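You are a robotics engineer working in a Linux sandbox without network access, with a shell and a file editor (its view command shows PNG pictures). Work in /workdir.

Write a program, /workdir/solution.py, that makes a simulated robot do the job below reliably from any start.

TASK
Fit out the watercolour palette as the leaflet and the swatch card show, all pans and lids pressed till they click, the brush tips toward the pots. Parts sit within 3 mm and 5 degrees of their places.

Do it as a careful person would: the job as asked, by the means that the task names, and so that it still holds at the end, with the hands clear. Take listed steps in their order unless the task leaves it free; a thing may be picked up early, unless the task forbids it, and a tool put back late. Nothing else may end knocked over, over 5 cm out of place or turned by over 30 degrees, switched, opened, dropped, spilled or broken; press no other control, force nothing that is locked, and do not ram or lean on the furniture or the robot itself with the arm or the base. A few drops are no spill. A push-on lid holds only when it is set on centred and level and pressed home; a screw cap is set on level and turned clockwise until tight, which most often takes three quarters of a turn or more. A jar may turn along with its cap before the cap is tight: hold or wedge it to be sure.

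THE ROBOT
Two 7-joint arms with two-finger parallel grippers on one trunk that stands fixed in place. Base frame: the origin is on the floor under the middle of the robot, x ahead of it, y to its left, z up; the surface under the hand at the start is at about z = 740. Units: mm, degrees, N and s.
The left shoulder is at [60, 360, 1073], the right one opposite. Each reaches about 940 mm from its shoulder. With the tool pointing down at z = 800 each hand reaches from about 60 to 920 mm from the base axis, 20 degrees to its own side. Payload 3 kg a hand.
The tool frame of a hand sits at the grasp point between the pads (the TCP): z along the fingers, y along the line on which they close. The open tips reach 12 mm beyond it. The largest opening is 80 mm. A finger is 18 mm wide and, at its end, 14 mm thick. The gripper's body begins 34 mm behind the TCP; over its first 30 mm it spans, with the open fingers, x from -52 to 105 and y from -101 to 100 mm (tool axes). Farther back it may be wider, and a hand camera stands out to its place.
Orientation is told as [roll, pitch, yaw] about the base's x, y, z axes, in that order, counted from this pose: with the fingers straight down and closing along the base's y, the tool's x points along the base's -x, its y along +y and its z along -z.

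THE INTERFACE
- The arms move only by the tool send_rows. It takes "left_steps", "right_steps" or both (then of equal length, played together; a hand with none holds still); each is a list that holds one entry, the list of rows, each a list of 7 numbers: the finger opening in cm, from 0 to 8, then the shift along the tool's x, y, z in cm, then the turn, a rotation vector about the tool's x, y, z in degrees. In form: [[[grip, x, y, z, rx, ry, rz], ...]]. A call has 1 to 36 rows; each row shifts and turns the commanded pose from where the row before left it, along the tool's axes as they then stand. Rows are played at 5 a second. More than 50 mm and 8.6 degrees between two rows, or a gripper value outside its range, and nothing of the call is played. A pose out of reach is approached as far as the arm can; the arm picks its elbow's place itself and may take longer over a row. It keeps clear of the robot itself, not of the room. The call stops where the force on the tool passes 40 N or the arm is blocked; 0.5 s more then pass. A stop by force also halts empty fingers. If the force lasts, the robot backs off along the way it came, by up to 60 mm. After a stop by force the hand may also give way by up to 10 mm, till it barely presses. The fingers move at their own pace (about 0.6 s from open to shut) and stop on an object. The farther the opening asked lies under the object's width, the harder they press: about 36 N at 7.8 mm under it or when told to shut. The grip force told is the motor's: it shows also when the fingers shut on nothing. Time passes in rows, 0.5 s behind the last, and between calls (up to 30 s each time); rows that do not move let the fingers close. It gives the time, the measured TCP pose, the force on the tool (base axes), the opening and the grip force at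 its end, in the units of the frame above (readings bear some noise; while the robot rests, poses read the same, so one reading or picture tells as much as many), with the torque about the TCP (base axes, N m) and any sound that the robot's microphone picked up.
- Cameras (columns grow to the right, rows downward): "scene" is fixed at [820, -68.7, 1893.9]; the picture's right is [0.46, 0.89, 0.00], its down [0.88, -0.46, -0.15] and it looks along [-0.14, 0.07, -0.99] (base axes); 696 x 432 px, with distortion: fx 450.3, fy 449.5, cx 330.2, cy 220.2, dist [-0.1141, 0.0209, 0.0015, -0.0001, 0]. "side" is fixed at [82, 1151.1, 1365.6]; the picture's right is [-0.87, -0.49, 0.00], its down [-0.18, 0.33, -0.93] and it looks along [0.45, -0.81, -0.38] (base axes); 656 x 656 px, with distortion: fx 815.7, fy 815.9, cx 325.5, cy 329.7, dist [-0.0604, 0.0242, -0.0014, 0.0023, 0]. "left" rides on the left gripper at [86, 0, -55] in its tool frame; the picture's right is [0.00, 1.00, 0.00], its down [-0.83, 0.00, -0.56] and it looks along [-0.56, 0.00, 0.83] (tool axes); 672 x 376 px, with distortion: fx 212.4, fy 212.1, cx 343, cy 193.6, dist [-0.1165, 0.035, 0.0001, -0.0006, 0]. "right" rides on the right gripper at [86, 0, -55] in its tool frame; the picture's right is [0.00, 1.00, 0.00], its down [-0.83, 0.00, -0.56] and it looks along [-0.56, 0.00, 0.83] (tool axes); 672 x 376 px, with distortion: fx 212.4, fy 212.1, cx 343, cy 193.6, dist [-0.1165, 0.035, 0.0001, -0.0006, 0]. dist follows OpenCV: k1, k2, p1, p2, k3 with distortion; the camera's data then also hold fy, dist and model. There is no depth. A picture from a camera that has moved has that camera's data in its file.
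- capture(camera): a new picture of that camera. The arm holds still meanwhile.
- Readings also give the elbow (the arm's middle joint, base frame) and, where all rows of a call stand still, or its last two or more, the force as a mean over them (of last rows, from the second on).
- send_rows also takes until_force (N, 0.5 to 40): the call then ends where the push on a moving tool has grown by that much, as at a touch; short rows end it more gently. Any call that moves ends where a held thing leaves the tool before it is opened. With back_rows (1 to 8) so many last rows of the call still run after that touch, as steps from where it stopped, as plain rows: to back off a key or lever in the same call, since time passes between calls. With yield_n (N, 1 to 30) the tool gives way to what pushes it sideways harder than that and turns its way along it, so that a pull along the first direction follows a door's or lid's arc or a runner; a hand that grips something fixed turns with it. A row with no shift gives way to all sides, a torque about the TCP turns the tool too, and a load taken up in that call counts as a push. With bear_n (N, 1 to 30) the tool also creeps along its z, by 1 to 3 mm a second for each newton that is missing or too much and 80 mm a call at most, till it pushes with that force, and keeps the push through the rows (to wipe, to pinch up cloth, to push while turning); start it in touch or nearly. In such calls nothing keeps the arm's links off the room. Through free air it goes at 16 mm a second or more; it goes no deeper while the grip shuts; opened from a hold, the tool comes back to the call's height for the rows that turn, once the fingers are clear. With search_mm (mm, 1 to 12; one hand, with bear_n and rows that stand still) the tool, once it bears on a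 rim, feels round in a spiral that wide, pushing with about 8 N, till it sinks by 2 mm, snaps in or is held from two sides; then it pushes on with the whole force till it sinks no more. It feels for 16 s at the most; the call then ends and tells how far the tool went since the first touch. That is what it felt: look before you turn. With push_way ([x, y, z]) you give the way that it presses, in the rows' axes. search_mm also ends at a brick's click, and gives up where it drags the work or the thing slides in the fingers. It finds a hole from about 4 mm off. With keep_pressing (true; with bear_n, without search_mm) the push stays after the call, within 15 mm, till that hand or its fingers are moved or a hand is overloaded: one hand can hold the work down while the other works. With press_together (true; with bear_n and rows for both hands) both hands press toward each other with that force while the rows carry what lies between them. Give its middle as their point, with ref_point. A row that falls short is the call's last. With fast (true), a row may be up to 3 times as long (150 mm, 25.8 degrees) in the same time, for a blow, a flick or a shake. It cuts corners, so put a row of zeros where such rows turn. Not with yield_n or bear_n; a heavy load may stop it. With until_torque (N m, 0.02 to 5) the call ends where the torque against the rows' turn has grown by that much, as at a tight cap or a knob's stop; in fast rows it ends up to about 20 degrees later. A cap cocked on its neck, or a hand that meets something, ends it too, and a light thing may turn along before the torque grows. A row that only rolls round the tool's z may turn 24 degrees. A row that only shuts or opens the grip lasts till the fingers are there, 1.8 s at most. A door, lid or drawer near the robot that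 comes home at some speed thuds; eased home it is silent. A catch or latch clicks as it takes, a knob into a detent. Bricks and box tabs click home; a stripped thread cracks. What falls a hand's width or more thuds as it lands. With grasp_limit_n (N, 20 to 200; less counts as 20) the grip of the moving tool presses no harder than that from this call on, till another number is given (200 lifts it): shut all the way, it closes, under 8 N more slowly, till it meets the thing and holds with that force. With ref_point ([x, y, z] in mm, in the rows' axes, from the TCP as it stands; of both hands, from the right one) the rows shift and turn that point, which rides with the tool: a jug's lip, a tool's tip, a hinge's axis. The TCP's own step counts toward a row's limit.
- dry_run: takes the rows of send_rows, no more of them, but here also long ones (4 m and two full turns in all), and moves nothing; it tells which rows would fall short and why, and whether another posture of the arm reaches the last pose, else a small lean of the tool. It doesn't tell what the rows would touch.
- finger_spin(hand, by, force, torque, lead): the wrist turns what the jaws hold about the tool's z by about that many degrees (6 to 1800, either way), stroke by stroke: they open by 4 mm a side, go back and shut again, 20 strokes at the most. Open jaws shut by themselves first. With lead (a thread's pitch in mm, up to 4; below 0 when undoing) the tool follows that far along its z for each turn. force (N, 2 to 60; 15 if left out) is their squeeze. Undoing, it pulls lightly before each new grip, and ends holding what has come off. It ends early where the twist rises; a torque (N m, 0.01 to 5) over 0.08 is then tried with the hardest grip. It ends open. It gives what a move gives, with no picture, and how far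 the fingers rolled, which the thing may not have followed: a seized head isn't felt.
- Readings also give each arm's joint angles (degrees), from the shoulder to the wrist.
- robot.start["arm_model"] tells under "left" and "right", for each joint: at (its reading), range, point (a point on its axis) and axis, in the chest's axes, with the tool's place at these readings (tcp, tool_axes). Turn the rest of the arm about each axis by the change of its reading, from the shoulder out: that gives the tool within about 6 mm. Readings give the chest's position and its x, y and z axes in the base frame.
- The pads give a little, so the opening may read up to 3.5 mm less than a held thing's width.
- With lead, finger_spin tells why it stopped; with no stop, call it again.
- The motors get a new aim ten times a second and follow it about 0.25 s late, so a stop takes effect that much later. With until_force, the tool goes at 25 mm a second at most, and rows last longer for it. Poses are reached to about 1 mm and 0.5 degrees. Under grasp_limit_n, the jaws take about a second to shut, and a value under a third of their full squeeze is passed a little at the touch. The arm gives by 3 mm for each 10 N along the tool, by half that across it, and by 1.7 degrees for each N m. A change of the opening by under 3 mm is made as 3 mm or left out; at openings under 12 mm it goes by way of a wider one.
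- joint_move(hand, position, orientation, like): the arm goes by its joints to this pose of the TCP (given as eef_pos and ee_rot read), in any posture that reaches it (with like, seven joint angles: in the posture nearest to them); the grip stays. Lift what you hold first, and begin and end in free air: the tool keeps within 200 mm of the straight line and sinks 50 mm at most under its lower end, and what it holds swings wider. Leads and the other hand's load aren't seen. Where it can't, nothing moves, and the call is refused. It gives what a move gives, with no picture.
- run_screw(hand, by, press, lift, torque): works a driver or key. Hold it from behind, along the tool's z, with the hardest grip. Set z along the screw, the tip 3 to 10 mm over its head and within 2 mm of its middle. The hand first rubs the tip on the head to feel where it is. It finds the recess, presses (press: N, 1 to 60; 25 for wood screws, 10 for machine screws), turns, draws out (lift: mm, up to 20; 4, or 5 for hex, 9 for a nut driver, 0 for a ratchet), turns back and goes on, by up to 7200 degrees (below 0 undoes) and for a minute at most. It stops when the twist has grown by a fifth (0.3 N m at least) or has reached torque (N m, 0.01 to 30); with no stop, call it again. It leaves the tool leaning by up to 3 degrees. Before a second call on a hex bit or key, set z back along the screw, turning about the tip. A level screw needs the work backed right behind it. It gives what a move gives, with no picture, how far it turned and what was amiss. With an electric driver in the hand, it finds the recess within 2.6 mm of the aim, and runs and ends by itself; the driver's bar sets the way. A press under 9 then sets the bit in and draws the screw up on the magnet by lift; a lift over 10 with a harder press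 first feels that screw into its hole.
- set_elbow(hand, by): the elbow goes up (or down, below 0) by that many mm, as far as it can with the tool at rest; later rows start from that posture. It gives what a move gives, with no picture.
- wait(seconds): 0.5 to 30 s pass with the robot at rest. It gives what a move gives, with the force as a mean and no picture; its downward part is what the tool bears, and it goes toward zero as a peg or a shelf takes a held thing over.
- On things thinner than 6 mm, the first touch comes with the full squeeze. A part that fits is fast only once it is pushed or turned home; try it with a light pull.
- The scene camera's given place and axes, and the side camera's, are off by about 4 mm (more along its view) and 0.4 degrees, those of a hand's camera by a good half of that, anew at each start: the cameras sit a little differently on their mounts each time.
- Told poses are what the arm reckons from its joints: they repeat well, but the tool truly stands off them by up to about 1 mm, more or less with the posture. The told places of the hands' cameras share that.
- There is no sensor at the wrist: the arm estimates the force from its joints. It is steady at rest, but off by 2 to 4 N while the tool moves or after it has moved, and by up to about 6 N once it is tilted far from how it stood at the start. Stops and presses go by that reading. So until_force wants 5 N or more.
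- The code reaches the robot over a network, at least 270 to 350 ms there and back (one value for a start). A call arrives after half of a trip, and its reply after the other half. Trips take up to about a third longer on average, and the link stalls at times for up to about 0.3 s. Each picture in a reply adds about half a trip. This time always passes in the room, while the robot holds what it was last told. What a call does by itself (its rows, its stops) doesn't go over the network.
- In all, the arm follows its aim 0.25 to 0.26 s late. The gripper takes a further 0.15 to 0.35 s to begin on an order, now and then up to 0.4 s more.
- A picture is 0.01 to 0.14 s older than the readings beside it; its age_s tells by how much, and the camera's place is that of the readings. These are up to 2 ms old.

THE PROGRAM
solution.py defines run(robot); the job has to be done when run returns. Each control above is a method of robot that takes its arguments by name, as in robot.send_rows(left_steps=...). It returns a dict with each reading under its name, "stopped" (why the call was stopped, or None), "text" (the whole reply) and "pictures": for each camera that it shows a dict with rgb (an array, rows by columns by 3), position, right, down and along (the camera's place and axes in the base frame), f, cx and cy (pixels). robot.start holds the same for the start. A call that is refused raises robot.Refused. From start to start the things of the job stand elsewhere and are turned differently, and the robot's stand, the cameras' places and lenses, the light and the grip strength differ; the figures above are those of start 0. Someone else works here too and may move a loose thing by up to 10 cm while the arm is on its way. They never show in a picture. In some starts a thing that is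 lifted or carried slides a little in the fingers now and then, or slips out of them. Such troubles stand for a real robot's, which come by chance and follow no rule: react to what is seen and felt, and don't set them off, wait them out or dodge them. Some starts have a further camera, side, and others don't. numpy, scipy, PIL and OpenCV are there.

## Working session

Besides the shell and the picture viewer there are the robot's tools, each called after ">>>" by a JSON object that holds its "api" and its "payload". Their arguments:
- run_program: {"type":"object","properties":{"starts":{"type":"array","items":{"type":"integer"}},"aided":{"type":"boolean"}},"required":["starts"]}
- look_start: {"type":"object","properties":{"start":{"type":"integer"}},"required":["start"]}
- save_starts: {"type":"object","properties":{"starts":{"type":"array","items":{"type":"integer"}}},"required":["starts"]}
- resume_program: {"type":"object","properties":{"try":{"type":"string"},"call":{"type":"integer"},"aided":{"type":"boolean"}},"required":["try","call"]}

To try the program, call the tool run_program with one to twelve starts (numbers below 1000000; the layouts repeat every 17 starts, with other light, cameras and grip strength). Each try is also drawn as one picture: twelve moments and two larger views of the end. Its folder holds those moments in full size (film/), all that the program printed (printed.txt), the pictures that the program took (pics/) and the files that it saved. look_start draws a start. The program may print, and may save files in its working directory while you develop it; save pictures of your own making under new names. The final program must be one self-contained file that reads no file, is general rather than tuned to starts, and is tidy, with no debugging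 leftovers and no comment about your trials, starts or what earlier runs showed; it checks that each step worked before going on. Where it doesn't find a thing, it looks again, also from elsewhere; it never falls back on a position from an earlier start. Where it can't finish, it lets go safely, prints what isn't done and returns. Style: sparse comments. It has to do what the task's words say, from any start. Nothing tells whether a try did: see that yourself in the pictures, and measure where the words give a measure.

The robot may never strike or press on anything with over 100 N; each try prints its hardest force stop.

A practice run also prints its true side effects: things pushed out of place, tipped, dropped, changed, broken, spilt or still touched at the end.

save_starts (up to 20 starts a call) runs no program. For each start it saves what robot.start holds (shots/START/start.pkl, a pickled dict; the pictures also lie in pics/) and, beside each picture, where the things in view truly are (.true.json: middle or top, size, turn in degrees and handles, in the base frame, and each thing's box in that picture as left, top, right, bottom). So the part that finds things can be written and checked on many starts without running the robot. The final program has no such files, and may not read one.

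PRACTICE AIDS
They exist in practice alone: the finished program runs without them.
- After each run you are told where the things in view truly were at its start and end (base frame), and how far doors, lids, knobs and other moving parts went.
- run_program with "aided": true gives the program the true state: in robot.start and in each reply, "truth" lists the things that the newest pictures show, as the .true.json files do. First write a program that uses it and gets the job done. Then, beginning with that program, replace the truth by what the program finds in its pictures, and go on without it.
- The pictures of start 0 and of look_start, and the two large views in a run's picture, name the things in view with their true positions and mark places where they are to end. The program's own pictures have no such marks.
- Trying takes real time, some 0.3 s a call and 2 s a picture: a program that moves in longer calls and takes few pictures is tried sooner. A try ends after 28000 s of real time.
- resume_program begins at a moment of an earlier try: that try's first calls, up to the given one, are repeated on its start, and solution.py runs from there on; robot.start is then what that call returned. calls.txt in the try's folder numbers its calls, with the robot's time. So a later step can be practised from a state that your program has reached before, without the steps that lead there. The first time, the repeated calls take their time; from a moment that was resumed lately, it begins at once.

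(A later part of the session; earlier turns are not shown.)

```bash
cd /workdir && cat src/4_find.py src/5_arms.py src/6_room.py
```

```text
LOW, HIGH = (310, -630), (950, 630)


def turned_support(plan, outline, yaw):
    return plan.support(outline[:, :3] @ turn(yaw).T, outline[:, 3:6] @ turn(yaw).T)


def best_turn(scores, yaws):
    best, which = -np.inf, 0.0
    for yaw, score in zip(yaws, scores):
        best, which = np.maximum(best, score), np.where(score > best, yaw, which)
    return best, which


def peaks(score, least, apart, most):
    score = np.array(score, np.float32)
    cells = []
    while len(cells) < most and score.max() > least:
        cells.append(np.unravel_index(score.argmax(), score.shape))
        cv2.circle(score, (int(cells[-1][1]), int(cells[-1][0])), apart, least - 1, -1)
    return cells


def find_palette(views):
    plan = Map(views, LOW, HIGH, TABLE + PLATE + 1, 3.0)
    yaws = np.arange(0, 180, 2.0)
    plate = rectangle(0, 0, 0, 286, 181, 3)
    score, yaw = best_turn((turned_support(plan, plate, a) for a in yaws), yaws)
    fits = [fit(views, PALETTE, pose_at(*plan.grid[cell][:2], TABLE, yaw[cell] + half), (5, 5, 0, 2, 0, 0), (3, 3, 1.2))
            for cell in peaks(score, 0.1, 10, 2) for half in (0, 180)]
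    return max(fits, key=lambda f: f[1], default=(None, 0))


def contrast_pairs(name):
    """Pairs of points in a stand's face, the paler one first: those above each other, and those side by side."""
    width, length = STANDS[name]
    above = [((y, up + 6 * way), (y, up - 8 * way))
             for y in np.linspace(-0.46, 0.46, 9) * width for up, way in ((0, 1), (length, -1))]
    beside = [((s * (width / 2 - 5), up), (s * (width / 2 + 8), up))
              for s in (-1, 1) for up in np.linspace(0.1, 0.9, 6) * length]
    if name == 'card':
        swatches = {c: (37.8 * (2.5 - i % 6), 104 - 61 * (i // 6)) for i, c in enumerate(COLOURS)}
        above += [((y, up + 27 * way), (y, up + 12 * way)) for y, up in swatches.values() for way in (-1, 1)]
        beside += 2 * [(swatches[a], swatches[b]) for a, b in (('pink', 'red'), ('pink', 'purple'), ('beige', 'green'),
                                                              ('beige', 'brown'), ('grey', 'brown'), ('grey', 'black'))]
    return [pairs[..., :1] * [0, 1, 0] + pairs[..., 1:] * SLOPE + 2 * UP for pairs in map(np.array, (above, beside))]


def find_stand(views, name):
    step, rim = 5.0, 56
    xs, ys = np.arange(700 - step * rim, 1080 + step * rim, step), np.arange(-500 - step * rim, 700 + step * rim, step)
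    groups = contrast_pairs(name)
    whites = [np.where(v.free, cv2.GaussianBlur(v.log.min(2), (0, 0), 0.8), np.nan) for v in views]
    layers = {}
    for z in np.unique(np.vstack(groups)[..., 2]):
        grid = np.stack(np.meshgrid(xs, ys, [TABLE + z], indexing='ij'), -1)[:, :, 0]
        pixels = [v.project(grid) for v in views]
        layers[z] = np.stack([np.where(v.sees(p), v.pick(w, p), np.nan) for v, w, p in zip(views, whites, pixels)])

    def seen(point):
        i, j = np.rint(point[:2] / step).astype(int) + rim
        return layers[point[2]][:, i:i + len(xs) - 2 * rim, j:j + len(ys) - 2 * rim]

    def contrast(yaw):
        means = [np.mean([np.nansum(np.clip(seen(a) - seen(b), -0.12, 0.12), 0) for a, b in pairs @ turn(yaw).T], 0)
                 for pairs in groups]
        return np.min(means, 0) + np.mean(means, 0) / 2

    yaws = np.arange(-40, 41, 2.0)
    score, yaw = best_turn(map(contrast, yaws), yaws)
    outline = polygon(stand_corners(*STANDS[name]), 6, 0, 1)
    by_hand = [v for v in views if v.hand]
    fits = [fit(by_hand, outline, pose_at(xs[i + rim], ys[j + rim], TABLE, yaw[i, j]), (5, 5, 0, 2, 0, 0), (9, 12, 2))
            for i, j in peaks(score, 0, 8, 6)]
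    return max(fits, key=lambda f: f[1], default=(None, 0))


def nearest_views(views, place, count):
    seeing = [v for v in views if v.sees(v.project(np.array([[place]]))).all()]
    return sorted(seeing, key=lambda v: -v.sharpness(place))[:count]


def closed_support(plan, pieces, yaw=0.0):
    """High only where every piece of an outline has its edge."""
    supports = np.stack([turned_support(plan, piece, yaw) for piece in pieces])
    return (supports.min(0) + supports.mean(0)) / 2


def brush_support(plan, yaw):
    """Two long edges that lead to a tip browner than what is round it."""
    brown = plan.colour[..., 0] - plan.colour[..., 2]
    tip, *others = (plan.mean(brown, box(range(start, start + 15, 2), (y,), (0,)) @ turn(yaw).T)
                    for start, y in ((83, 0), (83, 11), (83, -11), (59, 0)))
    sides = closed_support(plan, [edge((-65, y, 0), (95, y, 0), 2) for y in (-5, 5)], yaw)
    return np.minimum(sides, 2 * (tip - np.max(others, 0)))


def candidates(views, kind, low, high, foot, most):
    plan = Map(views, low, high, foot + (5 if kind is BRUSH else kind.height), 2.0 if kind is BRUSH else 1.0)
    if kind is BRUSH:
        yaws = np.arange(0, 360, 4.0)
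        scores = (brush_support(plan, yaw) for yaw in yaws)
    elif kind.period == 180:
        corners = (kind.body.max(0) - 0.5) * [(-1, -1, 0), (1, -1, 0), (1, 1, 0), (-1, 1, 0)]
        yaws = np.arange(0, 180, 7.5)
        scores = (closed_support(plan, [edge(corners[i - 1], corners[i], 1) for i in range(4)], yaw) for yaw in yaws)
    else:
        yaws, scores = [0.0], [closed_support(plan, np.split(circle(0, 0, 0, 22.3 if kind is LID else 19, 120), 4))]
    score, yaw = best_turn(scores, yaws)
    return [(pose_at(*plan.grid[cell][:2], foot, yaw[cell]), score[cell]) for cell in peaks(score, 0.08, 10, most)]


def note_colour(part, view):
    """Weighs the part's tint against each colour, allowing for shade and for colours washed out by the sun."""
    patch, around = (view.project(placed(points, part.pose)) for points in (part.kind.patch, part.kind.around))
    patch, around = patch[view.sees(patch)], around[view.sees(around)]
    if len(patch) < 12 or len(around) < 8:
        return
    colour, table = np.median(view.pick(view.image, patch), 0), view.pick(view.log, around) - WHITE * part.astray
    uneven, glare = table.mean(1).std(), np.clip((colour.max() - 150) / 80, 0, 1)
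    tints, wash = part.kind.tints[:, None], np.geomspace(0.1, 1.4, 30)[:, None]
    washed = wash * (tints + 0.5 * (1 - wash) * (tints.max(2, keepdims=True) > 0.3))
    off = np.log(colour + 14) - np.median(table, 0) - washed
    misfit = (3 * off.var(2) / (0.05 + 0.15 * uneven + 0.04 * glare) ** 2
              + 2 * np.log1p((off.mean(2) / (0.1 + uneven)) ** 2)
              + (np.log(wash[:, 0]) / (0.2 + 0.8 * glare)) ** 2)
    part.looks.append((min(view.sharpness(part.pose[:3]), 1.0) * (1 - 0.7 * glare), 3 * np.log1p(misfit.min(1) / 3)))


def note_hue(pan, view):
    """The hand shades a held pan, so that its most vivid pixels show a hue that the sun may have hidden."""
    points = np.vstack([PAN.patch, box((-9, 9), range(-9, 10, 2), range(7, 13))])
    pixels = view.pick(view.log, view.project(placed(points, pan.pose))) - np.median(view.log[::8, ::8], (0, 1))
    vivid = np.median(pixels[np.argsort(-pixels.var(1))[:len(pixels) // 6]], 0)
    wash = np.geomspace(0.4, 1.3, 12)[:, None]
    misfit = 3 * (vivid - wash * PAN.tints[:, None]).var(2) / 0.11 ** 2 + (np.log(wash[:, 0] / 0.9) / 0.3) ** 2
    pan.looks.append((1.2, 3 * np.log1p(misfit.min(1) / 3)))
    note('    hue', pan.colour, COLOURS[misfit.min(1).argmin()], vivid)  #D


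def overlap(part, other):
    return cv2.intersectConvexConvex(*(cv2.convexHull(p.hull()[:, :2].astype(np.float32)) for p in (part, other)))[0]


def ways_to_lie(kind, fallen):
    """Pairs of a kind, as it stands or tumbled, and the height of its foot."""
    ways = [(kind, 0)] + [(kind, REST)] * (kind is BRUSH)
    if fallen:
        ways += product([kind], (6, PLATE, WALL, 19, 24))
        ways += product([PAN_ON_SIDE, PAN_FACE_DOWN] * (kind is PAN), (0, PLATE, WALL, 24))
    return ways


def sightings(views, kind, low, high, foot, wanted):
    """What looks like a part of this kind, each with how sure it is to be of one of the wanted colours."""
    found = []
    for pose, support in candidates(views, kind, low, high, foot, 12 + 4 * wanted.sum() + 8 * (foot > TABLE + REST)):
        near = nearest_views(views, pose[:3], 4)
        turning = {180: 5, 360: 2}.get(kind.period, 0)
        search = 8 if kind is BRUSH else 3, 3, turning / 2
        pose, share = fit(near, kind.outline, pose, (2, 2, 0, turning, 0, 0), search)
        part = Part(kind, pose)
        for view in near:
            note_colour(part, view)
        if part.looks:
            found.append((support + share - 0.05 * part.misfits()[wanted].min(), part))
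            part.dbg = np.round([support, share, part.misfits()[wanted].min()], 2)  #D
    return found


class Trouble(Exception):
    """A step did not go as planned."""


def side_of(hand):
    return 1 if hand == 'left' else -1


def shoulder(hand):
    return np.array([60.0, 360.0 * side_of(hand), 1073.0])


def parked(hand):
    return np.array([600.0, 540.0 * side_of(hand), 920.0, 0.0, 0.0, 0.0])


def raised(stance, by):
    return stance + (0, 0, by, 0, 0, 0)


def mid_yaw(hand, stance):
    """The yaw at which the last joint stands in the middle of its range."""
    x, y, _ = stance[:3] - shoulder(hand)
    return np.degrees(np.arctan2(y, x)) - 45 * side_of(hand)


def unwound(hand, stance):
    middle = mid_yaw(hand, stance)
    return np.array([*stance[:3], middle + wrap(stance[3] - middle), *stance[4:]])


def strain(hand, stance):
    """How near a stance is to the limits of the arm; infinite beyond them."""
    flange = stance[:3] - 210 * tool_axes(*stance[3:])[:, 2]
    out = flange - shoulder(hand)
    stretch = np.hypot(np.hypot(*out[:2]) - 88, out[2])
    twist = abs(wrap(stance[3] - mid_yaw(hand, flange)))
    if not 235 < stretch < 704 or twist > 154 or stance[0] + stance[1] * side_of(hand) < 10:
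        return np.inf
    return max(stretch - 670, 0) / 8 + max(twist - 120, 0) / 15


def even_steps(stances, pace):
    """Stances along a way, as far apart as one row may go."""
    steps = np.diff(stances, axis=0)
    rows = np.maximum(np.linalg.norm(steps[:, :3], axis=1) / pace, np.linalg.norm(steps[:, 3:], axis=1) / 7.8)
    marks = np.cumsum([0, *rows])
    wanted = np.linspace(0, marks[-1], int(marks[-1]) + 2)[1:]
    return np.stack([np.interp(wanted, marks, column) for column in np.transpose(stances)], 1)


class Arms:
    """Moves the hands through stances in the calibrated frame, and keeps track of what they were last told."""

    def __init__(self, robot):
        self.robot, self.reading = robot, robot.start
        self.mounts = {hand: np.zeros(9) for hand in HANDS}
        self.slack = {hand: np.zeros(3) for hand in HANDS}
        self.aims = {hand: self.told(hand) for hand in HANDS}
        self.openings = {hand: min(self.width(hand), 80.0) for hand in HANDS}
        self.cramped = dict.fromkeys(HANDS, False)
        self.clicked = False

    def told(self, hand):
        axes = Rotation.from_euler('xyz', self.reading[f'{hand}_ee_rot'], degrees=True).as_matrix() @ DOWN
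        return self.reading[f'{hand}_eef_pos'] + self.slack[hand], axes

    def tool(self, hand):
        place, axes = self.told(hand)
        return place + self.mounts[hand][6:], axes

    def stance(self, hand, aimed=False):
        place, axes = self.aims[hand] if aimed else self.told(hand)
        angles = Rotation.from_matrix(axes @ DOWN).as_euler('ZYX', degrees=True) * (1, -1, 1)
        return unwound(hand, np.array([*(place + self.mounts[hand][6:]), *angles]))

    def width(self, hand):
        return float(self.reading[f'{hand}_width'])

    def picture(self, camera):
        return self.robot.capture(camera=camera)['pictures'][camera]

    def view(self, hand, picture=None, wider=0.0):
        """The camera's told place is steadier than the tool's, so the tool's is taken from it."""
        picture = picture or self.picture(hand)
        place, axes = self.told(hand)
        self.slack[hand] = self.slack[hand] + picture['position'] - axes @ CAMERA - place
        note('      slack', hand, picture.get('call'), self.slack[hand], 'aim off', self.told(hand)[0] - self.aims[hand][0])  #D
        self.aims[hand] = self.told(hand)
        return View(picture, self.mounts[hand], hand, self.tool(hand), self.width(hand) + wider)

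    def play(self, hand, rows, **options):
        for first in range(0, len(rows), 36):
            steps = [[self.openings[hand] / 10, *map(float, row)] for row in rows[first:first + 36]]
            try:
                self.reading = self.robot.send_rows(**{f'{hand}_steps': [steps]}, **options)
            except self.robot.Refused as refusal:
                raise Trouble(str(refusal)) from None
            heard = ' '.join(line for line in self.reading['text'].split('\n') if line.startswith('heard'))
            self.clicked = 'snap' in heard or self.clicked and 'pop' not in heard
            note_call(self, hand, options)  #D
            stopped = self.reading['stopped']
            if stopped:
                self.aims[hand] = self.told(hand)
                expected = self.openings[hand] > 0 if 'left the tool' in stopped else 'search_mm' in options
                if not expected:
                    raise Trouble(stopped)

    def move(self, hand, goal, pace=45.0, via=(), **options):
        goal = unwound(hand, goal)
        for between in (via, ()):
            (place, axes), rows = self.aims[hand], []
            for stance in even_steps([self.stance(hand, aimed=True), *between, goal], pace):
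                next_place, next_axes = stance[:3] - self.mounts[hand][6:], tool_axes(*stance[3:])
                rows.append([*(axes.T @ (next_place - place) / 10), *turn_between(axes, next_axes)])
                place, axes = next_place, next_axes
            self.play(hand, rows + [np.zeros(6)], **options)
            reached, turned = self.aims[hand] = self.told(hand)
            miss, twist = reached - place, turn_between(axes, turned)
            note('      move', hand, goal, 'miss', miss, twist)  #D
            if np.linalg.norm(miss) < 4 and np.linalg.norm(twist) < 3:
                self.aims[hand] = place + miss / 3, axes @ rotation(twist / 3)
                return
        self.cramped[hand] = True
        raise Trouble('the hand fell short')

    def reach(self, hand, goal, pace=45.0):
        if np.abs(unwound(hand, goal) - self.stance(hand, aimed=True)).max() > 1:
            self.move(hand, goal, pace)

    def rise(self, hand, z, pace=25.0):
        stance = self.stance(hand, aimed=True)
        self.reach(hand, raised(stance, z - stance[2]), pace)

    def twisted(self, hand):
        """The upper arm creeps round over many moves, and would end at the shoulder's limits."""
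        return self.cramped[hand] or abs(self.reading[f'{hand}_joint angles'][2]) > 45

    def straighten(self, hand):
        """Parks the arm by its joints, in an easy posture."""
        like = [18 * side_of(hand), 15, 0, 123, 0, 42, 18 * side_of(hand)]
        place = parked(hand)[:3].tolist()
        try:
            self.reading = self.robot.joint_move(hand=hand, position=place, orientation=[0, 0, 0], like=like)
        except self.robot.Refused as refusal:
            print(f'the {hand} arm stays as it is: {refusal}')
        note('straightened', hand, self.reading[f'{hand}_joint angles'])  #D
        self.aims[hand], self.cramped[hand] = self.told(hand), False

    def grip(self, hand, opening):
        self.openings[hand] = opening
        self.play(hand, np.zeros((3, 6)))
        if np.linalg.norm(self.aims[hand][0] - self.told(hand)[0]) > 1.5:
            self.aims[hand] = self.told(hand)

    def bear(self, hand, force, rows=8, **options):
        """Creeps straight down, or eases up, till the hand pushes with that force."""
        way = [float(c) for c in -self.told(hand)[1][2]]
        self.play(hand, np.zeros((rows, 6)), bear_n=force, push_way=way, **(options or {'yield_n': 2}))
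        self.aims[hand] = self.told(hand)
        note('      bear', force, options, self.stance(hand), self.reading[f'{hand}_contact_force'], self.clicked)  #D


def hand_points(opening):
    """The underside of a hand, in its tool frame."""
    points = [box(np.linspace(-32, 32, 5), np.linspace(-101, 101, 15), (-34,)),
              box((-32, 32), (-101, -50, 50, 101), (-110,)), box((70, 88, 106), (-18, 0, 18), (-40, -90)),
              box((-52,), (-20, 0, 20), (-45, -110)), rings(-150, 65), rings(-260, 65)]
    for side in (-1, 1):
        points += [box(np.linspace(-half, half, 4), side * (opening / 2 + np.array(out)), (z,))
                   for half, out, z in ((9, (0, 7, 14), 12.7), (11, (16, 22), -10), (12, (16, 28), -21))]
    return np.vstack(points)


def block(pose, x, y, half_x, half_y, top, radius=0.0):
    """An upright prism with round corners, in the axes of a pose."""
    return (*(turn(pose[3]) @ (x, y, 0) + pose[:3])[:2], pose[3], half_x, half_y, radius, pose[2] + top)


def part_block(part):
    low, high = part.kind.body.min(0), part.kind.body.max(0)
    top = part.hull()[:, 2].max() - part.pose[2]
    if part.kind in (POT, LID):
        return block(part.pose, 0, 0, 0, 0, top, high[0])
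    return block(part.pose, (low[0] + high[0]) / 2, 0, (high[0] - low[0]) / 2, high[1], top)


def palette_blocks(pose):
    return ([block(pose, 0, 0, 145, 92, PLATE), block(pose, -48.5, 25.5, 83, 46, WALL)]
            + [block(pose, u, v, 0, 0, RING, 24) for u, v in RINGS.values()]
            + [block(pose, u + along, v, 5, 9, CLIP) for u, v in CLIPS.values() for along in (-41, 41)])


def rest_blocks(brush):
    return [block(brush, 3, 0, 55, 12, 6 - REST)] + [block(brush, along, 0, 6, 9, 8) for along in (-41, 41)]


def stand_blocks(pose, width, length):
    depth = length * SLOPE[0]
    steps = [(x, min(x + 5, depth) / np.tan(0.5) + 4) for x in np.arange(0, depth, 5)]
    return [block(pose, (x + depth) / 2 + 20, 0, (depth - x) / 2 + 20, width / 2, top, 3) for x, top in steps]


def gaps(points, blocks):
    """For each point and block, how far the point lies beside the block, and how far above it."""
    dx, dy = points[:, :1] - blocks[:, 0], points[:, 1:2] - blocks[:, 1]
    c, s = np.cos(np.radians(blocks[:, 2])), np.sin(np.radians(blocks[:, 2]))
    beside = np.hypot(np.maximum(np.abs(dx * c + dy * s) - blocks[:, 3], 0),
                      np.maximum(np.abs(dy * c - dx * s) - blocks[:, 4], 0))
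    return beside - blocks[:, 5], points[:, 2:] - blocks[:, 6]


def at_stance(points, stance):
    return points @ tool_axes(*stance[3:]).T + stance[:3]


def awkwardness(hand, stance, opening, blocks, least=1.0):
    """Grows as the arm nears its limits and the hand nears other things; infinite where it cannot stand so."""
    cost = strain(hand, stance)
    if cost < np.inf:
        beside, above = gaps(at_stance(hand_points(opening), stance), blocks)
        room = np.maximum(beside, 2.5 * above + 1.5).min(0)
        cost += (np.clip(least + 8 - room, 0, None) ** 2).sum() / 12 if room.min() > least else np.inf
    return cost


def drawn_in(hand, stance, radius):
    out = stance[:2] - shoulder(hand)[:2]
    return np.array([*(shoulder(hand)[:2] + out * min(1, radius / np.linalg.norm(out))), *stance[2:]])


def best_way(hand, start, goal, points, blocks, lowest):
    """Stances from over start to over goal, in reach and just high enough for the points to clear everything."""
    ways = []
    for radius, detour in ((np.inf, 0), (680, 20), (600, 30), (520, 40)):
        corners = np.array([start, drawn_in(hand, start, radius), drawn_in(hand, goal, radius), goal])
        corners[:, 2] = 0
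        stances, needs = np.vstack([corners[0], even_steps(corners, 15)]), []
        for stance in stances:
            beside, above = gaps(at_stance(points, stance), blocks)
            needs.append(max(8 - above[beside < 14].min(), lowest))
        needs[0], needs[-1] = max(needs[0], start[2]), max(needs[-1], goal[2])
        apart = np.abs(np.arange(len(needs))[:, None] - np.arange(len(needs)))
        stances[:, 2] = (needs - 12 * np.maximum(apart - 1, 0)).max(1)
        beyond = sum(strain(hand, stance) == np.inf for stance in stances)
        ways.append((stances[:, 2].max() + detour + 100 * beyond, stances))
    return min(ways, key=lambda way: way[0])[1]


def look_stance(place, distance, yaw, lean):
    """Puts a place a little under the middle of the hand camera's picture, clear of the fingers."""
    axes = tool_axes(yaw, lean, 0)
    return np.array([*(place - axes @ (CAMERA + distance * np.array([-0.45, 0, 0.89]))), yaw, lean, 0])


@dataclass
class Grasp:
    hand: str
    turn: float       # the tool's yaw less the part's
    lean: float
    roll: float       # only for a brush, which may turn about its axis on the way
    width: float
    gap: float = OPEN          # how much wider the fingers open for it
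    higher: float = 0.0
    aside: float = 0.0         # along the tool's x, for a part that lies against something
    goal: np.ndarray = None    # the pose that it is carried to

    def resembles(self, other):
        alike = (self.hand, self.lean, self.roll, self.aside) == (other.hand, other.lean, other.roll, other.aside)
        return alike and abs(wrap(self.turn - other.turn)) < 40

    def stance(self, kind, pose):
        axes = tool_axes(pose[3] + self.turn, self.lean, self.roll)
        touch = (max(kind.grip - kind.height, -10) + 12.7) / 2
        height = max(pose[2] + kind.grip + self.higher, TABLE + 14.4) + 9 * abs(axes[2, 0]) - 12.7 * (1 + axes[2, 2])
        place = pose[:2] - touch * axes[:2, 2] + self.aside * axes[:2, 0]
        return np.array([*place, height, pose[3] + self.turn, self.lean, self.roll])


def grasps(part, blocks, leans, anyhow=False):
    """Each way to take a part where it lies, with its cost. Anyhow lets in those that cannot put it in its place."""
    kind, found = part.kind, []
    oblong = anyhow and kind.period == 180
    turns = range(0, 360, 15 if kind in (POT, LID) else 90 if oblong else 180)
    rolls = (0, 8, -8, 16, -16) if kind is BRUSH else (0,)
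    for hand, turned, lean, roll in product(HANDS, turns, leans, rolls):
        length, width = 2 * kind.body.max(0)[[1, 0] if oblong and turned % 180 else [0, 1]]
        asides = length * np.array([0, 0.3, -0.3, 0.6, -0.6]) if oblong and not lean else (0,)
        for gap, higher, aside in product((OPEN, 5), (0, 3), asides) if anyhow else [(OPEN, 0, 0)]:
            grasp = Grasp(hand, turned, lean, roll, width, gap, higher, aside)
            cost = awkwardness(hand, grasp.stance(kind, part.pose), width + gap, blocks)
            if cost < np.inf and not any(grasp.resembles(other) for other in part.barred):
                found.append((cost + (abs(lean) + abs(roll)) / 3 + OPEN - gap + 2 * higher + abs(aside), grasp))
    return sorted(found, key=lambda f: f[0])


def rolling_stance(pose, turned, lean, height):
    """The fingertips hold a pan by its ends, with its middle at that height over the table."""
    angles = pose[3] + turned, lean, 0
    return np.array([*(pose[:3] + UP * height - 17 * tool_axes(*angles)[:, 2]), *angles])


def rolling_grasp(part, blocks):
    """The grasp with which a tumbled pan can best be rolled over where it lies, if there is one."""
    options = []
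    for hand, turned in product(HANDS, (0, 180)):
        stances = [rolling_stance(part.pose, turned, lean, height) for lean, height in zip(ROLLING, (8, 14))]
        cost = sum(awkwardness(hand, stance, 30 + OPEN, blocks[1:], 6) for stance in stances)
        options.append((cost + abs(wrap(part.pose[3] + turned)) / 90, Grasp(hand, turned, ROLLING[0], 0, 30)))
    cost, grasp = min(options, key=lambda option: option[0])
    return grasp if cost < 4 else None


def straight_move(part, goal, middle, blocks, leans):
    """The best grasp that serves both to take a part and to put it in its place, if there is one."""
    kind, takes, best = part.kind, grasps(part, blocks, leans), (np.inf, None)
    for hand, lean in sorted({(grasp.hand, grasp.lean) for _, grasp in takes}):
        puts = {}
        for yaw in range(0, 360, min(kind.period, 180)):
            put = Grasp(hand, yaw, lean, 0, 2 * kind.body[:, 1].max())
            stance = put.stance(kind, goal)
            aside = np.linalg.norm((at_stance(CAMERA, stance) - middle)[:2])
            missed = sum(hand == other and abs(wrap(stance[3] - angle)) < 30 for other, angle in part.misses)
            cost = awkwardness(hand, stance, put.width + kind.release, blocks) + aside / 40 + 5 * missed
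            puts[yaw] = cost, unwound(hand, stance)[3]
        for (cost, grasp), (yaw, (more, ending)) in product(takes, puts.items()):
            if (grasp.hand, grasp.lean) == (hand, lean) and (yaw - grasp.turn) % kind.period == 0:
                cost += more + abs(ending - unwound(hand, grasp.stance(kind, part.pose))[3]) / 90
                if cost < best[0]:
                    best = cost, replace(grasp, goal=goal + np.array([0, 0, 0, yaw - grasp.turn, 0, 0]))
    return best[1]


def free_spots(kind, grasp, near, blocks):
    """Poses on the bare table in which this grasp can leave a part, the nearest first."""
    places = box(range(400, 741, 30), range(-420, 421, 30), (TABLE,))
    room = gaps(places, blocks[1:])[0].min(1)
    for i in np.argsort(np.linalg.norm(places - near[:3], axis=1) - np.minimum(room, 70)):
        for turned in (0, 30, -30, 60, -60, 90, -90, 135, -135, 180) if room[i] > 38 else ():
            pose = pose_at(*places[i], near[3] + turned)
            stance = replace(grasp, roll=0, higher=0).stance(kind, pose)
            if (gaps(placed(kind.outline[::5, :3], pose), blocks[1:])[0].min() > 18
                    and awkwardness(grasp.hand, stance, grasp.width + OPEN, blocks) < 5):
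                yield pose


def plan_move(part, goal, middle, blocks):
    """A grasp that brings a part to its place or rolls it over, or else takes it to a spot from which one does."""
    def last_move(part):
        return rolling_grasp(part, blocks) if part.kind.quarters else straight_move(part, goal, middle, blocks, leans)

    for leans in ((0, 10, -10, 20) if part.kind is BRUSH else (0,), (10, 20)):
        grasp = None if part.astray else last_move(part)
        if grasp:
            return grasp
        halfway = np.array([*(part.pose[:3] + goal[:3]) / 2, part.pose[3]])
        for _, grasp in grasps(part, blocks, (0, 10, 20, -10, -20, -35), anyhow=True)[:4]:
            for spot in islice(free_spots(part.kind, grasp, halfway, blocks), 400 if part.kind.quarters else 150):
                if last_move(Part(part.kind, spot)):
                    return replace(grasp, goal=spot)
    return None
```

```bash
cd /workdir && cat src/7_bench.py
```

```text
class Bench:
    """What is known of the table, and the ways to learn more."""

    def __init__(self, robot):
        self.arms = Arms(robot)
        self.palette, self.stands, self.parts = None, [], []
        self.fixtures = [block(pose_at(0, 0), 0, 0, 5000, 5000, 0)]
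        self.palette_moved, self.leads, self.phantoms, self.reserve = False, [], [], []

    def blocks(self, *but):
        palette = [] if self.palette is None else palette_blocks(self.palette)
        return np.array(self.fixtures + palette + [part_block(p) for p in self.parts if p not in but])

    def blocks_in_flight(self, load=None):
        """Things get moved, so an empty hand allows for a pot anywhere. A load is kept lower, lest it fall far."""
        anywhere = RING - load.kind.slide if load else POT.height
        return np.vstack([self.blocks(load), block(pose_at(0, 0), 0, 0, 5000, 5000, anywhere)])

    def park(self, hand):
        try:
            self.fly(hand, parked(hand))
        except Trouble:
            if not self.arms.cramped[hand] or self.arms.stance(hand)[2] < TABLE + 90:
                raise
        if self.arms.twisted(hand):
            self.arms.straighten(hand)

    def travel(self, hand, goal, load=None):
        """Goes up, over and down; load is the part in the hand. The other hand gets out of the way first."""
        for each in HANDS:
            in_the_way = each != hand and np.linalg.norm(self.arms.stance(each) - parked(each)) > 20
            if in_the_way or each == hand and self.arms.twisted(hand) and not load:
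                self.park(each)
        self.fly(hand, goal, load)

    def fly(self, hand, goal, load=None):
        arms = self.arms
        start, goal = arms.stance(hand, aimed=True), unwound(hand, goal)
        points = hand_points(max(arms.openings[hand], arms.width(hand)))
        if load:
            place, axes = arms.tool(hand)
            underside = placed(load.kind.outline[::4, :3] * (1, 1, 0), raised(load.pose, -load.kind.slide))
            points = np.vstack([points, (underside - place) @ axes])
        way = best_way(hand, start, goal, points, self.blocks_in_flight(load), TABLE if load else goal[2])
        if np.abs(goal - start)[[0, 1, 3, 4, 5]].max() > 1:
            arms.reach(hand, way[0], 25)
            arms.move(hand, way[-1], 35 if load else 48, way[1:-1])
        arms.reach(hand, goal, 25)

    def look_at(self, place, distance, yaw, hands=HANDS, slant=-20):
        """A view of a place, from as near to that yaw and slant as can be. The least slant looks straight down."""
        blocks, options = self.blocks_in_flight(), []
        for hand, turned, lean, farther in product(hands, range(-150, 181, 30), (-20, -5, 10, 25), (0, 50)):
            stance = look_stance(np.array([*place[:2], TABLE + 12]), distance + farther, yaw + turned, lean)
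            cost = awkwardness(hand, stance, 80, blocks, 10) + abs(turned) / 30 + abs(lean - slant) / 5 + farther / 20
            options.append((cost + abs(place[1] - self.arms.stance(hand)[1]) / 300, hand, stance))
        cost, hand, stance = min(options, key=lambda o: o[0])
        if cost == np.inf:
            return []
        self.travel(hand, stance)
        return [self.arms.view(hand)]

    def look_round(self, place, distance):
        return [view for yaw in (-60, 60) for view in self.look_at(place, distance, yaw)]

    def look_closely(self, place):
        """From above, and slantwise from two sides, which tells heights."""
        sides = (-70, 10), (0, -20), (70, 10)
        return [view for yaw, slant in sides for view in self.look_at(place, 160, yaw, slant=slant)]

    def sweep(self, nearer=0):
        """Views of the table from high up."""
        views = []
        for hand in HANDS:
            self.arms.openings[hand] = 80.0
            for x, y in ((480, 130), (630, 130), (630, 390), (480, 390)):
                self.travel(hand, np.array([x - nearer, (y - nearer) * side_of(hand), 920, 0, -15, 0]))
                views.append(self.arms.view(hand))
        self.park(hand)
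        return views

    def find_large(self, name, find, views):
        """Adds further views while the thing is not found in those at hand."""
        for nearer, least in ((0, 0.25), (40, 0.2), (80, 0.12)):
            views += self.sweep(nearer) if nearer else []
            pose, share = find(views)
            note(name, pose, share)  #D
            if share > least:
                return pose
        raise Trouble(f'the {name} is not to be seen')

    def survey(self):
        arms = self.arms
        first = [arms.view(hand, arms.robot.start['pictures'][hand]) for hand in HANDS]
        views = self.sweep()
        scene = View(arms.picture('scene'), np.zeros(9))
        self.palette = self.find_large('palette', find_palette, views)
        self.calibrate(views, first)
        for name, size in STANDS.items():
            pose = self.find_large(name, lambda more: find_stand([scene] + first + more, name), views)
            self.stands.append(placed(stand_corners(*size), pose))
            self.fixtures += stand_blocks(pose, *size)
            for view in (scene, *first, *views):
                view.cover(self.stands[-1])
        for _ in range(3):
            for hand, yaw in product(HANDS, (70, -90, -170)):
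                views += self.look_at(self.palette, 200, yaw * side_of(hand), (hand,))
            if fit(views[-3:], PALETTE, self.palette, (3, 3, 1, 1, 0, 0), (6, 6, 1))[1] > 0.2:
                break
            views = self.sweep()
            self.palette = self.find_large('palette', find_palette, views)
        self.calibrate(views)
        for y in (-460, -240, -20, 200, 420):
            views += self.look_at((790, y), 240, 90 if y < 0 else -90)
        self.take_in(views, LOW, HIGH)
        self.note_rest()
        self.search_all()

    def calibrate(self, views, others=()):
        self.palette, self.arms.mounts = calibrate(views, self.palette, self.arms.mounts)
        for view in (*views, *others):
            view.remount(self.arms.mounts[view.hand])
        note('calibrated', self.palette, *self.arms.mounts.values())  #D

    def home(self, part, palette=None):
        palette = self.palette if palette is None else palette
        return pose_at(*placed((*part.kind.places[part.colour], part.kind.seat), palette), palette[3])

    def fit_palette(self, views, search=None):
        """Its pose in these views; height and tilt take up their errors. Pans stand in for the wells they hide."""
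        pans = [part for part in self.of_kind(PAN) if part.done]
        tops = [PAN.outline[PAN.outline[:, 2] > 0][::2] + (*WELLS[pan.colour], PLATE, 0, 0, 0, 0, 0) for pan in pans]
        also = [(view, np.vstack(tops)) for view in self.beside(views, TABLE, *pans) if pans]
        return fit(self.beside(views, TABLE), RIMS, self.palette, (2, 2, 1, 1, 0.1, 0.1), search, also)

    def refit_palette(self, views, search=None):
        pose, share = self.fit_palette(views, search)
        note('    palette', [v.call for v in views], pose, round(share, 2))  #D
        self.palette_moved = share < 0.35
        if self.palette_moved:
            raise Trouble('the palette is not where it was')
        self.palette = pose_at(*pose[:2], TABLE, pose[3])
        for part in self.parts:
            if part.done:
                part.pose = self.home(part)
        return pose

    def locate_palette(self):
        views = self.look_round(self.palette, 260)
        pose, share = find_palette(views)
        note('palette again', pose, share)  #D
        if share > 0.2:
            self.palette = pose_at(*pose[:3], self.palette[3] + wrap(pose[3] - self.palette[3], 180))
        self.refit_palette(views, (3, 3, 1))

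    def of_kind(self, kind):
        return [part for part in self.parts if part.kind.name == kind.name]

    def find(self, kind, colour):
        return next((part for part in self.of_kind(kind) if part.colour == colour), None)

    def is_done(self, kind, colour):
        return any(part.done and part.colour == colour for part in self.of_kind(kind))

    def lacking(self, kind):
        return len(kind.places) - len(self.of_kind(kind))

    def wanted(self, kind):
        return np.array([self.find(kind, colour) is None for colour in kind.places])

    def take_in(self, views, low, high, fallen=False):
        """Adds the lacking parts that these views show in an area; fallen ones may lie anyhow, and on anything."""
        views = [view.without(self.stands) for view in views]
        palette = placed(box((-145, 145), (-92, 92), (0, PLATE)), self.palette)
        for sure in (False,) if fallen else (True, False):
            for kind in filter(self.lacking, (BRUSH, POT, LID, PAN)):
                found = []
                for way, foot in ways_to_lie(kind, fallen):
                    clear = self.beside([view.without([palette] * (foot in (0, REST))) for view in views], TABLE + foot)
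                    found += [(score - self.doubt(part, clear), part)
                              for score, part in sightings(clear, way, low, high, TABLE + foot, self.wanted(kind))]
                self.choose(kind, found, sure)

    def choose(self, kind, found, sure):
        """Takes on the sure sightings, or else those that a close look bears out."""
        found = [(score - 0.3 * any(np.linalg.norm(part.pose[:2] - place) < 12 for place in self.phantoms), part)
                 for score, part in found if self.is_borne(part) and (len(part.looks) > 1 or not sure)]
        least = 0.85 if sure else 0.4
        for _ in range(self.lacking(kind) + 5):
            found = [(score, part) for score, part in found if score > least and not self.clashes(part)]
            if not found or not self.lacking(kind):
                break
            found.sort(key=lambda f: -f[0])
            part = found[0][1]
            note('  seen', kind.name, part.kind.quarters, part.pose[:4], round(float(found[0][0]), 2), part.dbg, self.lacking(kind))  #D
            rivals = [other for _, other in found if np.linalg.norm(other.pose[:2] - part.pose[:2]) < 12]
            found = [f for f in found if f[1] not in rivals]
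            part = part if sure else self.identify(rivals)
            if part and not self.clashes(part):
                self.parts.append(part)
        self.assign(kind)

    def identify(self, rivals):
        """Looks closely at a doubtful thing; returns the best of its rival readings, if any holds."""
        wanted = self.wanted(rivals[0].kind)
        self.phantoms.append(rivals[0].pose[:2])
        views = self.look_closely(rivals[0].pose)
        shares = [self.confirm(part, views, 4) for part in rivals]
        scores = [share - 0.05 * part.misfits()[wanted].min() - self.doubt(part, views)
                  for share, part in zip(shares, rivals)]
        best = np.argmax(np.add(scores, shares))
        part = rivals[best]
        part.inspected = True
        note('  identified', part.kind.quarters, part.pose, np.round(scores, 2), round(shares[best], 2), np.round(part.misfits()[wanted].min(), 2))  #D
        if scores[best] < 0.2 or scores[best] + shares[best] < 0.72:
            self.reserve.append((scores[best] + shares[best], part))
            return None
        self.phantoms.pop()
        return part

    def doubt(self, part, views):
        """Wells, clips and seated pans look like fallen pans; but they lie square, and hide none of the palette."""
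        traces = [Trace(view.within(part.hull()), PALETTE, self.palette, 3) for view in views if part.astray]
        showing = [weight for trace in traces for weight in trace.nearest(0 * trace.rows, 1.2)[1]]
        square = part.astray and part.kind.period == 180 and abs(wrap(part.pose[3] - self.palette[3], 90)) < 6
        twin = square and any(overlap(part, pan) > 380 for pan in self.of_kind(PAN))
        part.thru = round(sum(showing) / (len(showing) + 6), 2)  #D
        return sum(showing) / (len(showing) + 6) + 0.2 * square + twin

    def is_borne(self, part):
        """Something lies under it that is as high as its foot."""
        blocks = self.blocks()
        under = gaps(placed(part.kind.outline[::4, :3], part.pose), blocks)[0].min(0) < 1
        return not part.astray or part.pose[2] < blocks[under, 6].max() + 4

    def clashes(self, part):
        return any(overlap(part, other) > 20 and other.hull()[:, 2].max() > part.pose[2] + 9 for other in self.parts)

    def beside(self, views, foot, *but):
        """The views without the known parts that stand higher than that foot."""
        hulls = [part.hull() for part in self.parts if part not in but]
        return [view.without([hull for hull in hulls if hull[:, 2].max() > foot + 9]) for view in views]

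    def note_rest(self):
        brushes = [part.pose for part in self.of_kind(BRUSH) if part.pose[2] > TABLE]
        for pose in brushes + [np.array([*np.mean(brushes, 0)[:3], *brushes[0][3:]])] if brushes else ():
            self.fixtures += rest_blocks(pose)

    def confirm(self, part, views, search, least=0.3):
        """Fits a part anew. Returns the share of its outline that the views bear out, or 0 if that is too little."""
        turning = 0 if part.kind in (POT, LID) else 4
        views = self.beside(views, part.pose[2], part)
        loose = part.astray and len(views) > 1
        spread = 2, 2, 4 * loose, turning, 8 * loose, 8 * loose
        pose, share = fit(views, part.kind.outline, part.pose, spread, (search, search, turning))
        note('    confirm', part.name, [v.call for v in views], pose, 'moved', (pose - part.pose)[:4], round(share, 2))  #D
        if share < least:
            return 0
        part.pose = pose
        for view in views:
            note_colour(part, view)
        return share

    def assign(self, kind):
        """Gives the loose parts of a kind the colours that fit best all in all; returns the table of misfits."""
        parts = [part for part in self.of_kind(kind) if not part.done]
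        taken = np.array([self.is_done(kind, colour) for colour in kind.places])
        costs = np.array([part.misfits() for part in parts]).reshape(len(parts), len(taken)) + 1e3 * taken
        for i, j in zip(*linear_sum_assignment(costs)):
            parts[i].colour = list(kind.places)[j]
        return parts, costs

    def settle_colours(self, kind):
        """Looks closely at each part whose colour could be swapped for another's at little cost."""
        while True:
            parts, costs = self.assign(kind)
            rows, columns = linear_sum_assignment(costs)
            doubts = []
            for i, j in zip(rows, columns):
                barred = costs.copy()
                barred[i, j] = 1e3
                doubts.append(barred[linear_sum_assignment(barred)].sum() - costs[rows, columns].sum())
            if min(doubts, default=9) < 4: note('  colours', [(p.colour, round(float(c), 1), round(float(d), 1)) for p, c, d in zip(parts, costs[rows, columns], doubts) if d < 4])  #D
            unsure = [part for part, margin in zip(parts, doubts) if margin < 3 and not part.inspected]
            if not unsure:
                return
            unsure[0].inspected = True
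            if not self.confirm(unsure[0], self.look_round(unsure[0].pose, 150), 4):
                self.lose(unsure[0], 'is not where it was')

    def forget(self, part):
        self.parts.remove(part)
        self.leads.append(part.pose[:2])

    def lose(self, part, how):
        self.forget(part)
        raise Trouble(f'the {part.name} {how}')

    def search(self):
        """Looks for the parts that are lacking: round where they were last, then all over the table."""
        if self.leads or self.palette_moved:
            self.locate_palette()
        for place in self.leads:
            if any(map(self.lacking, KINDS)):
                low, high = np.maximum(place - 170, LOW), np.minimum(place + 170, HIGH)
                self.take_in(self.look_round(place, 220), low, high, fallen=True)
        if self.leads:
            self.search_all(fallen=True)
        self.leads = []

    def search_all(self, fallen=False):
        for x, y in product((420, 610, 800), (-450, -150, 150, 450)):
            if any(map(self.lacking, KINDS)):
                self.take_in(self.look_round((x, y), 230), (x - 130, y - 180), (x + 130, y + 180), fallen)
        self.fall_back()

    def fall_back(self):
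        """Where nothing better has turned up, the likeliest of the doubtful things is left to the fingers to try."""
        for score, part in sorted(self.reserve, key=lambda entry: -entry[0]):
            if score > 0.4 and self.lacking(part.kind) and not self.clashes(part):
                note('  fell back on', part.kind.name, part.pose, score)  #D
                self.parts.append(part)
                self.assign(part.kind)
        self.reserve = []
```

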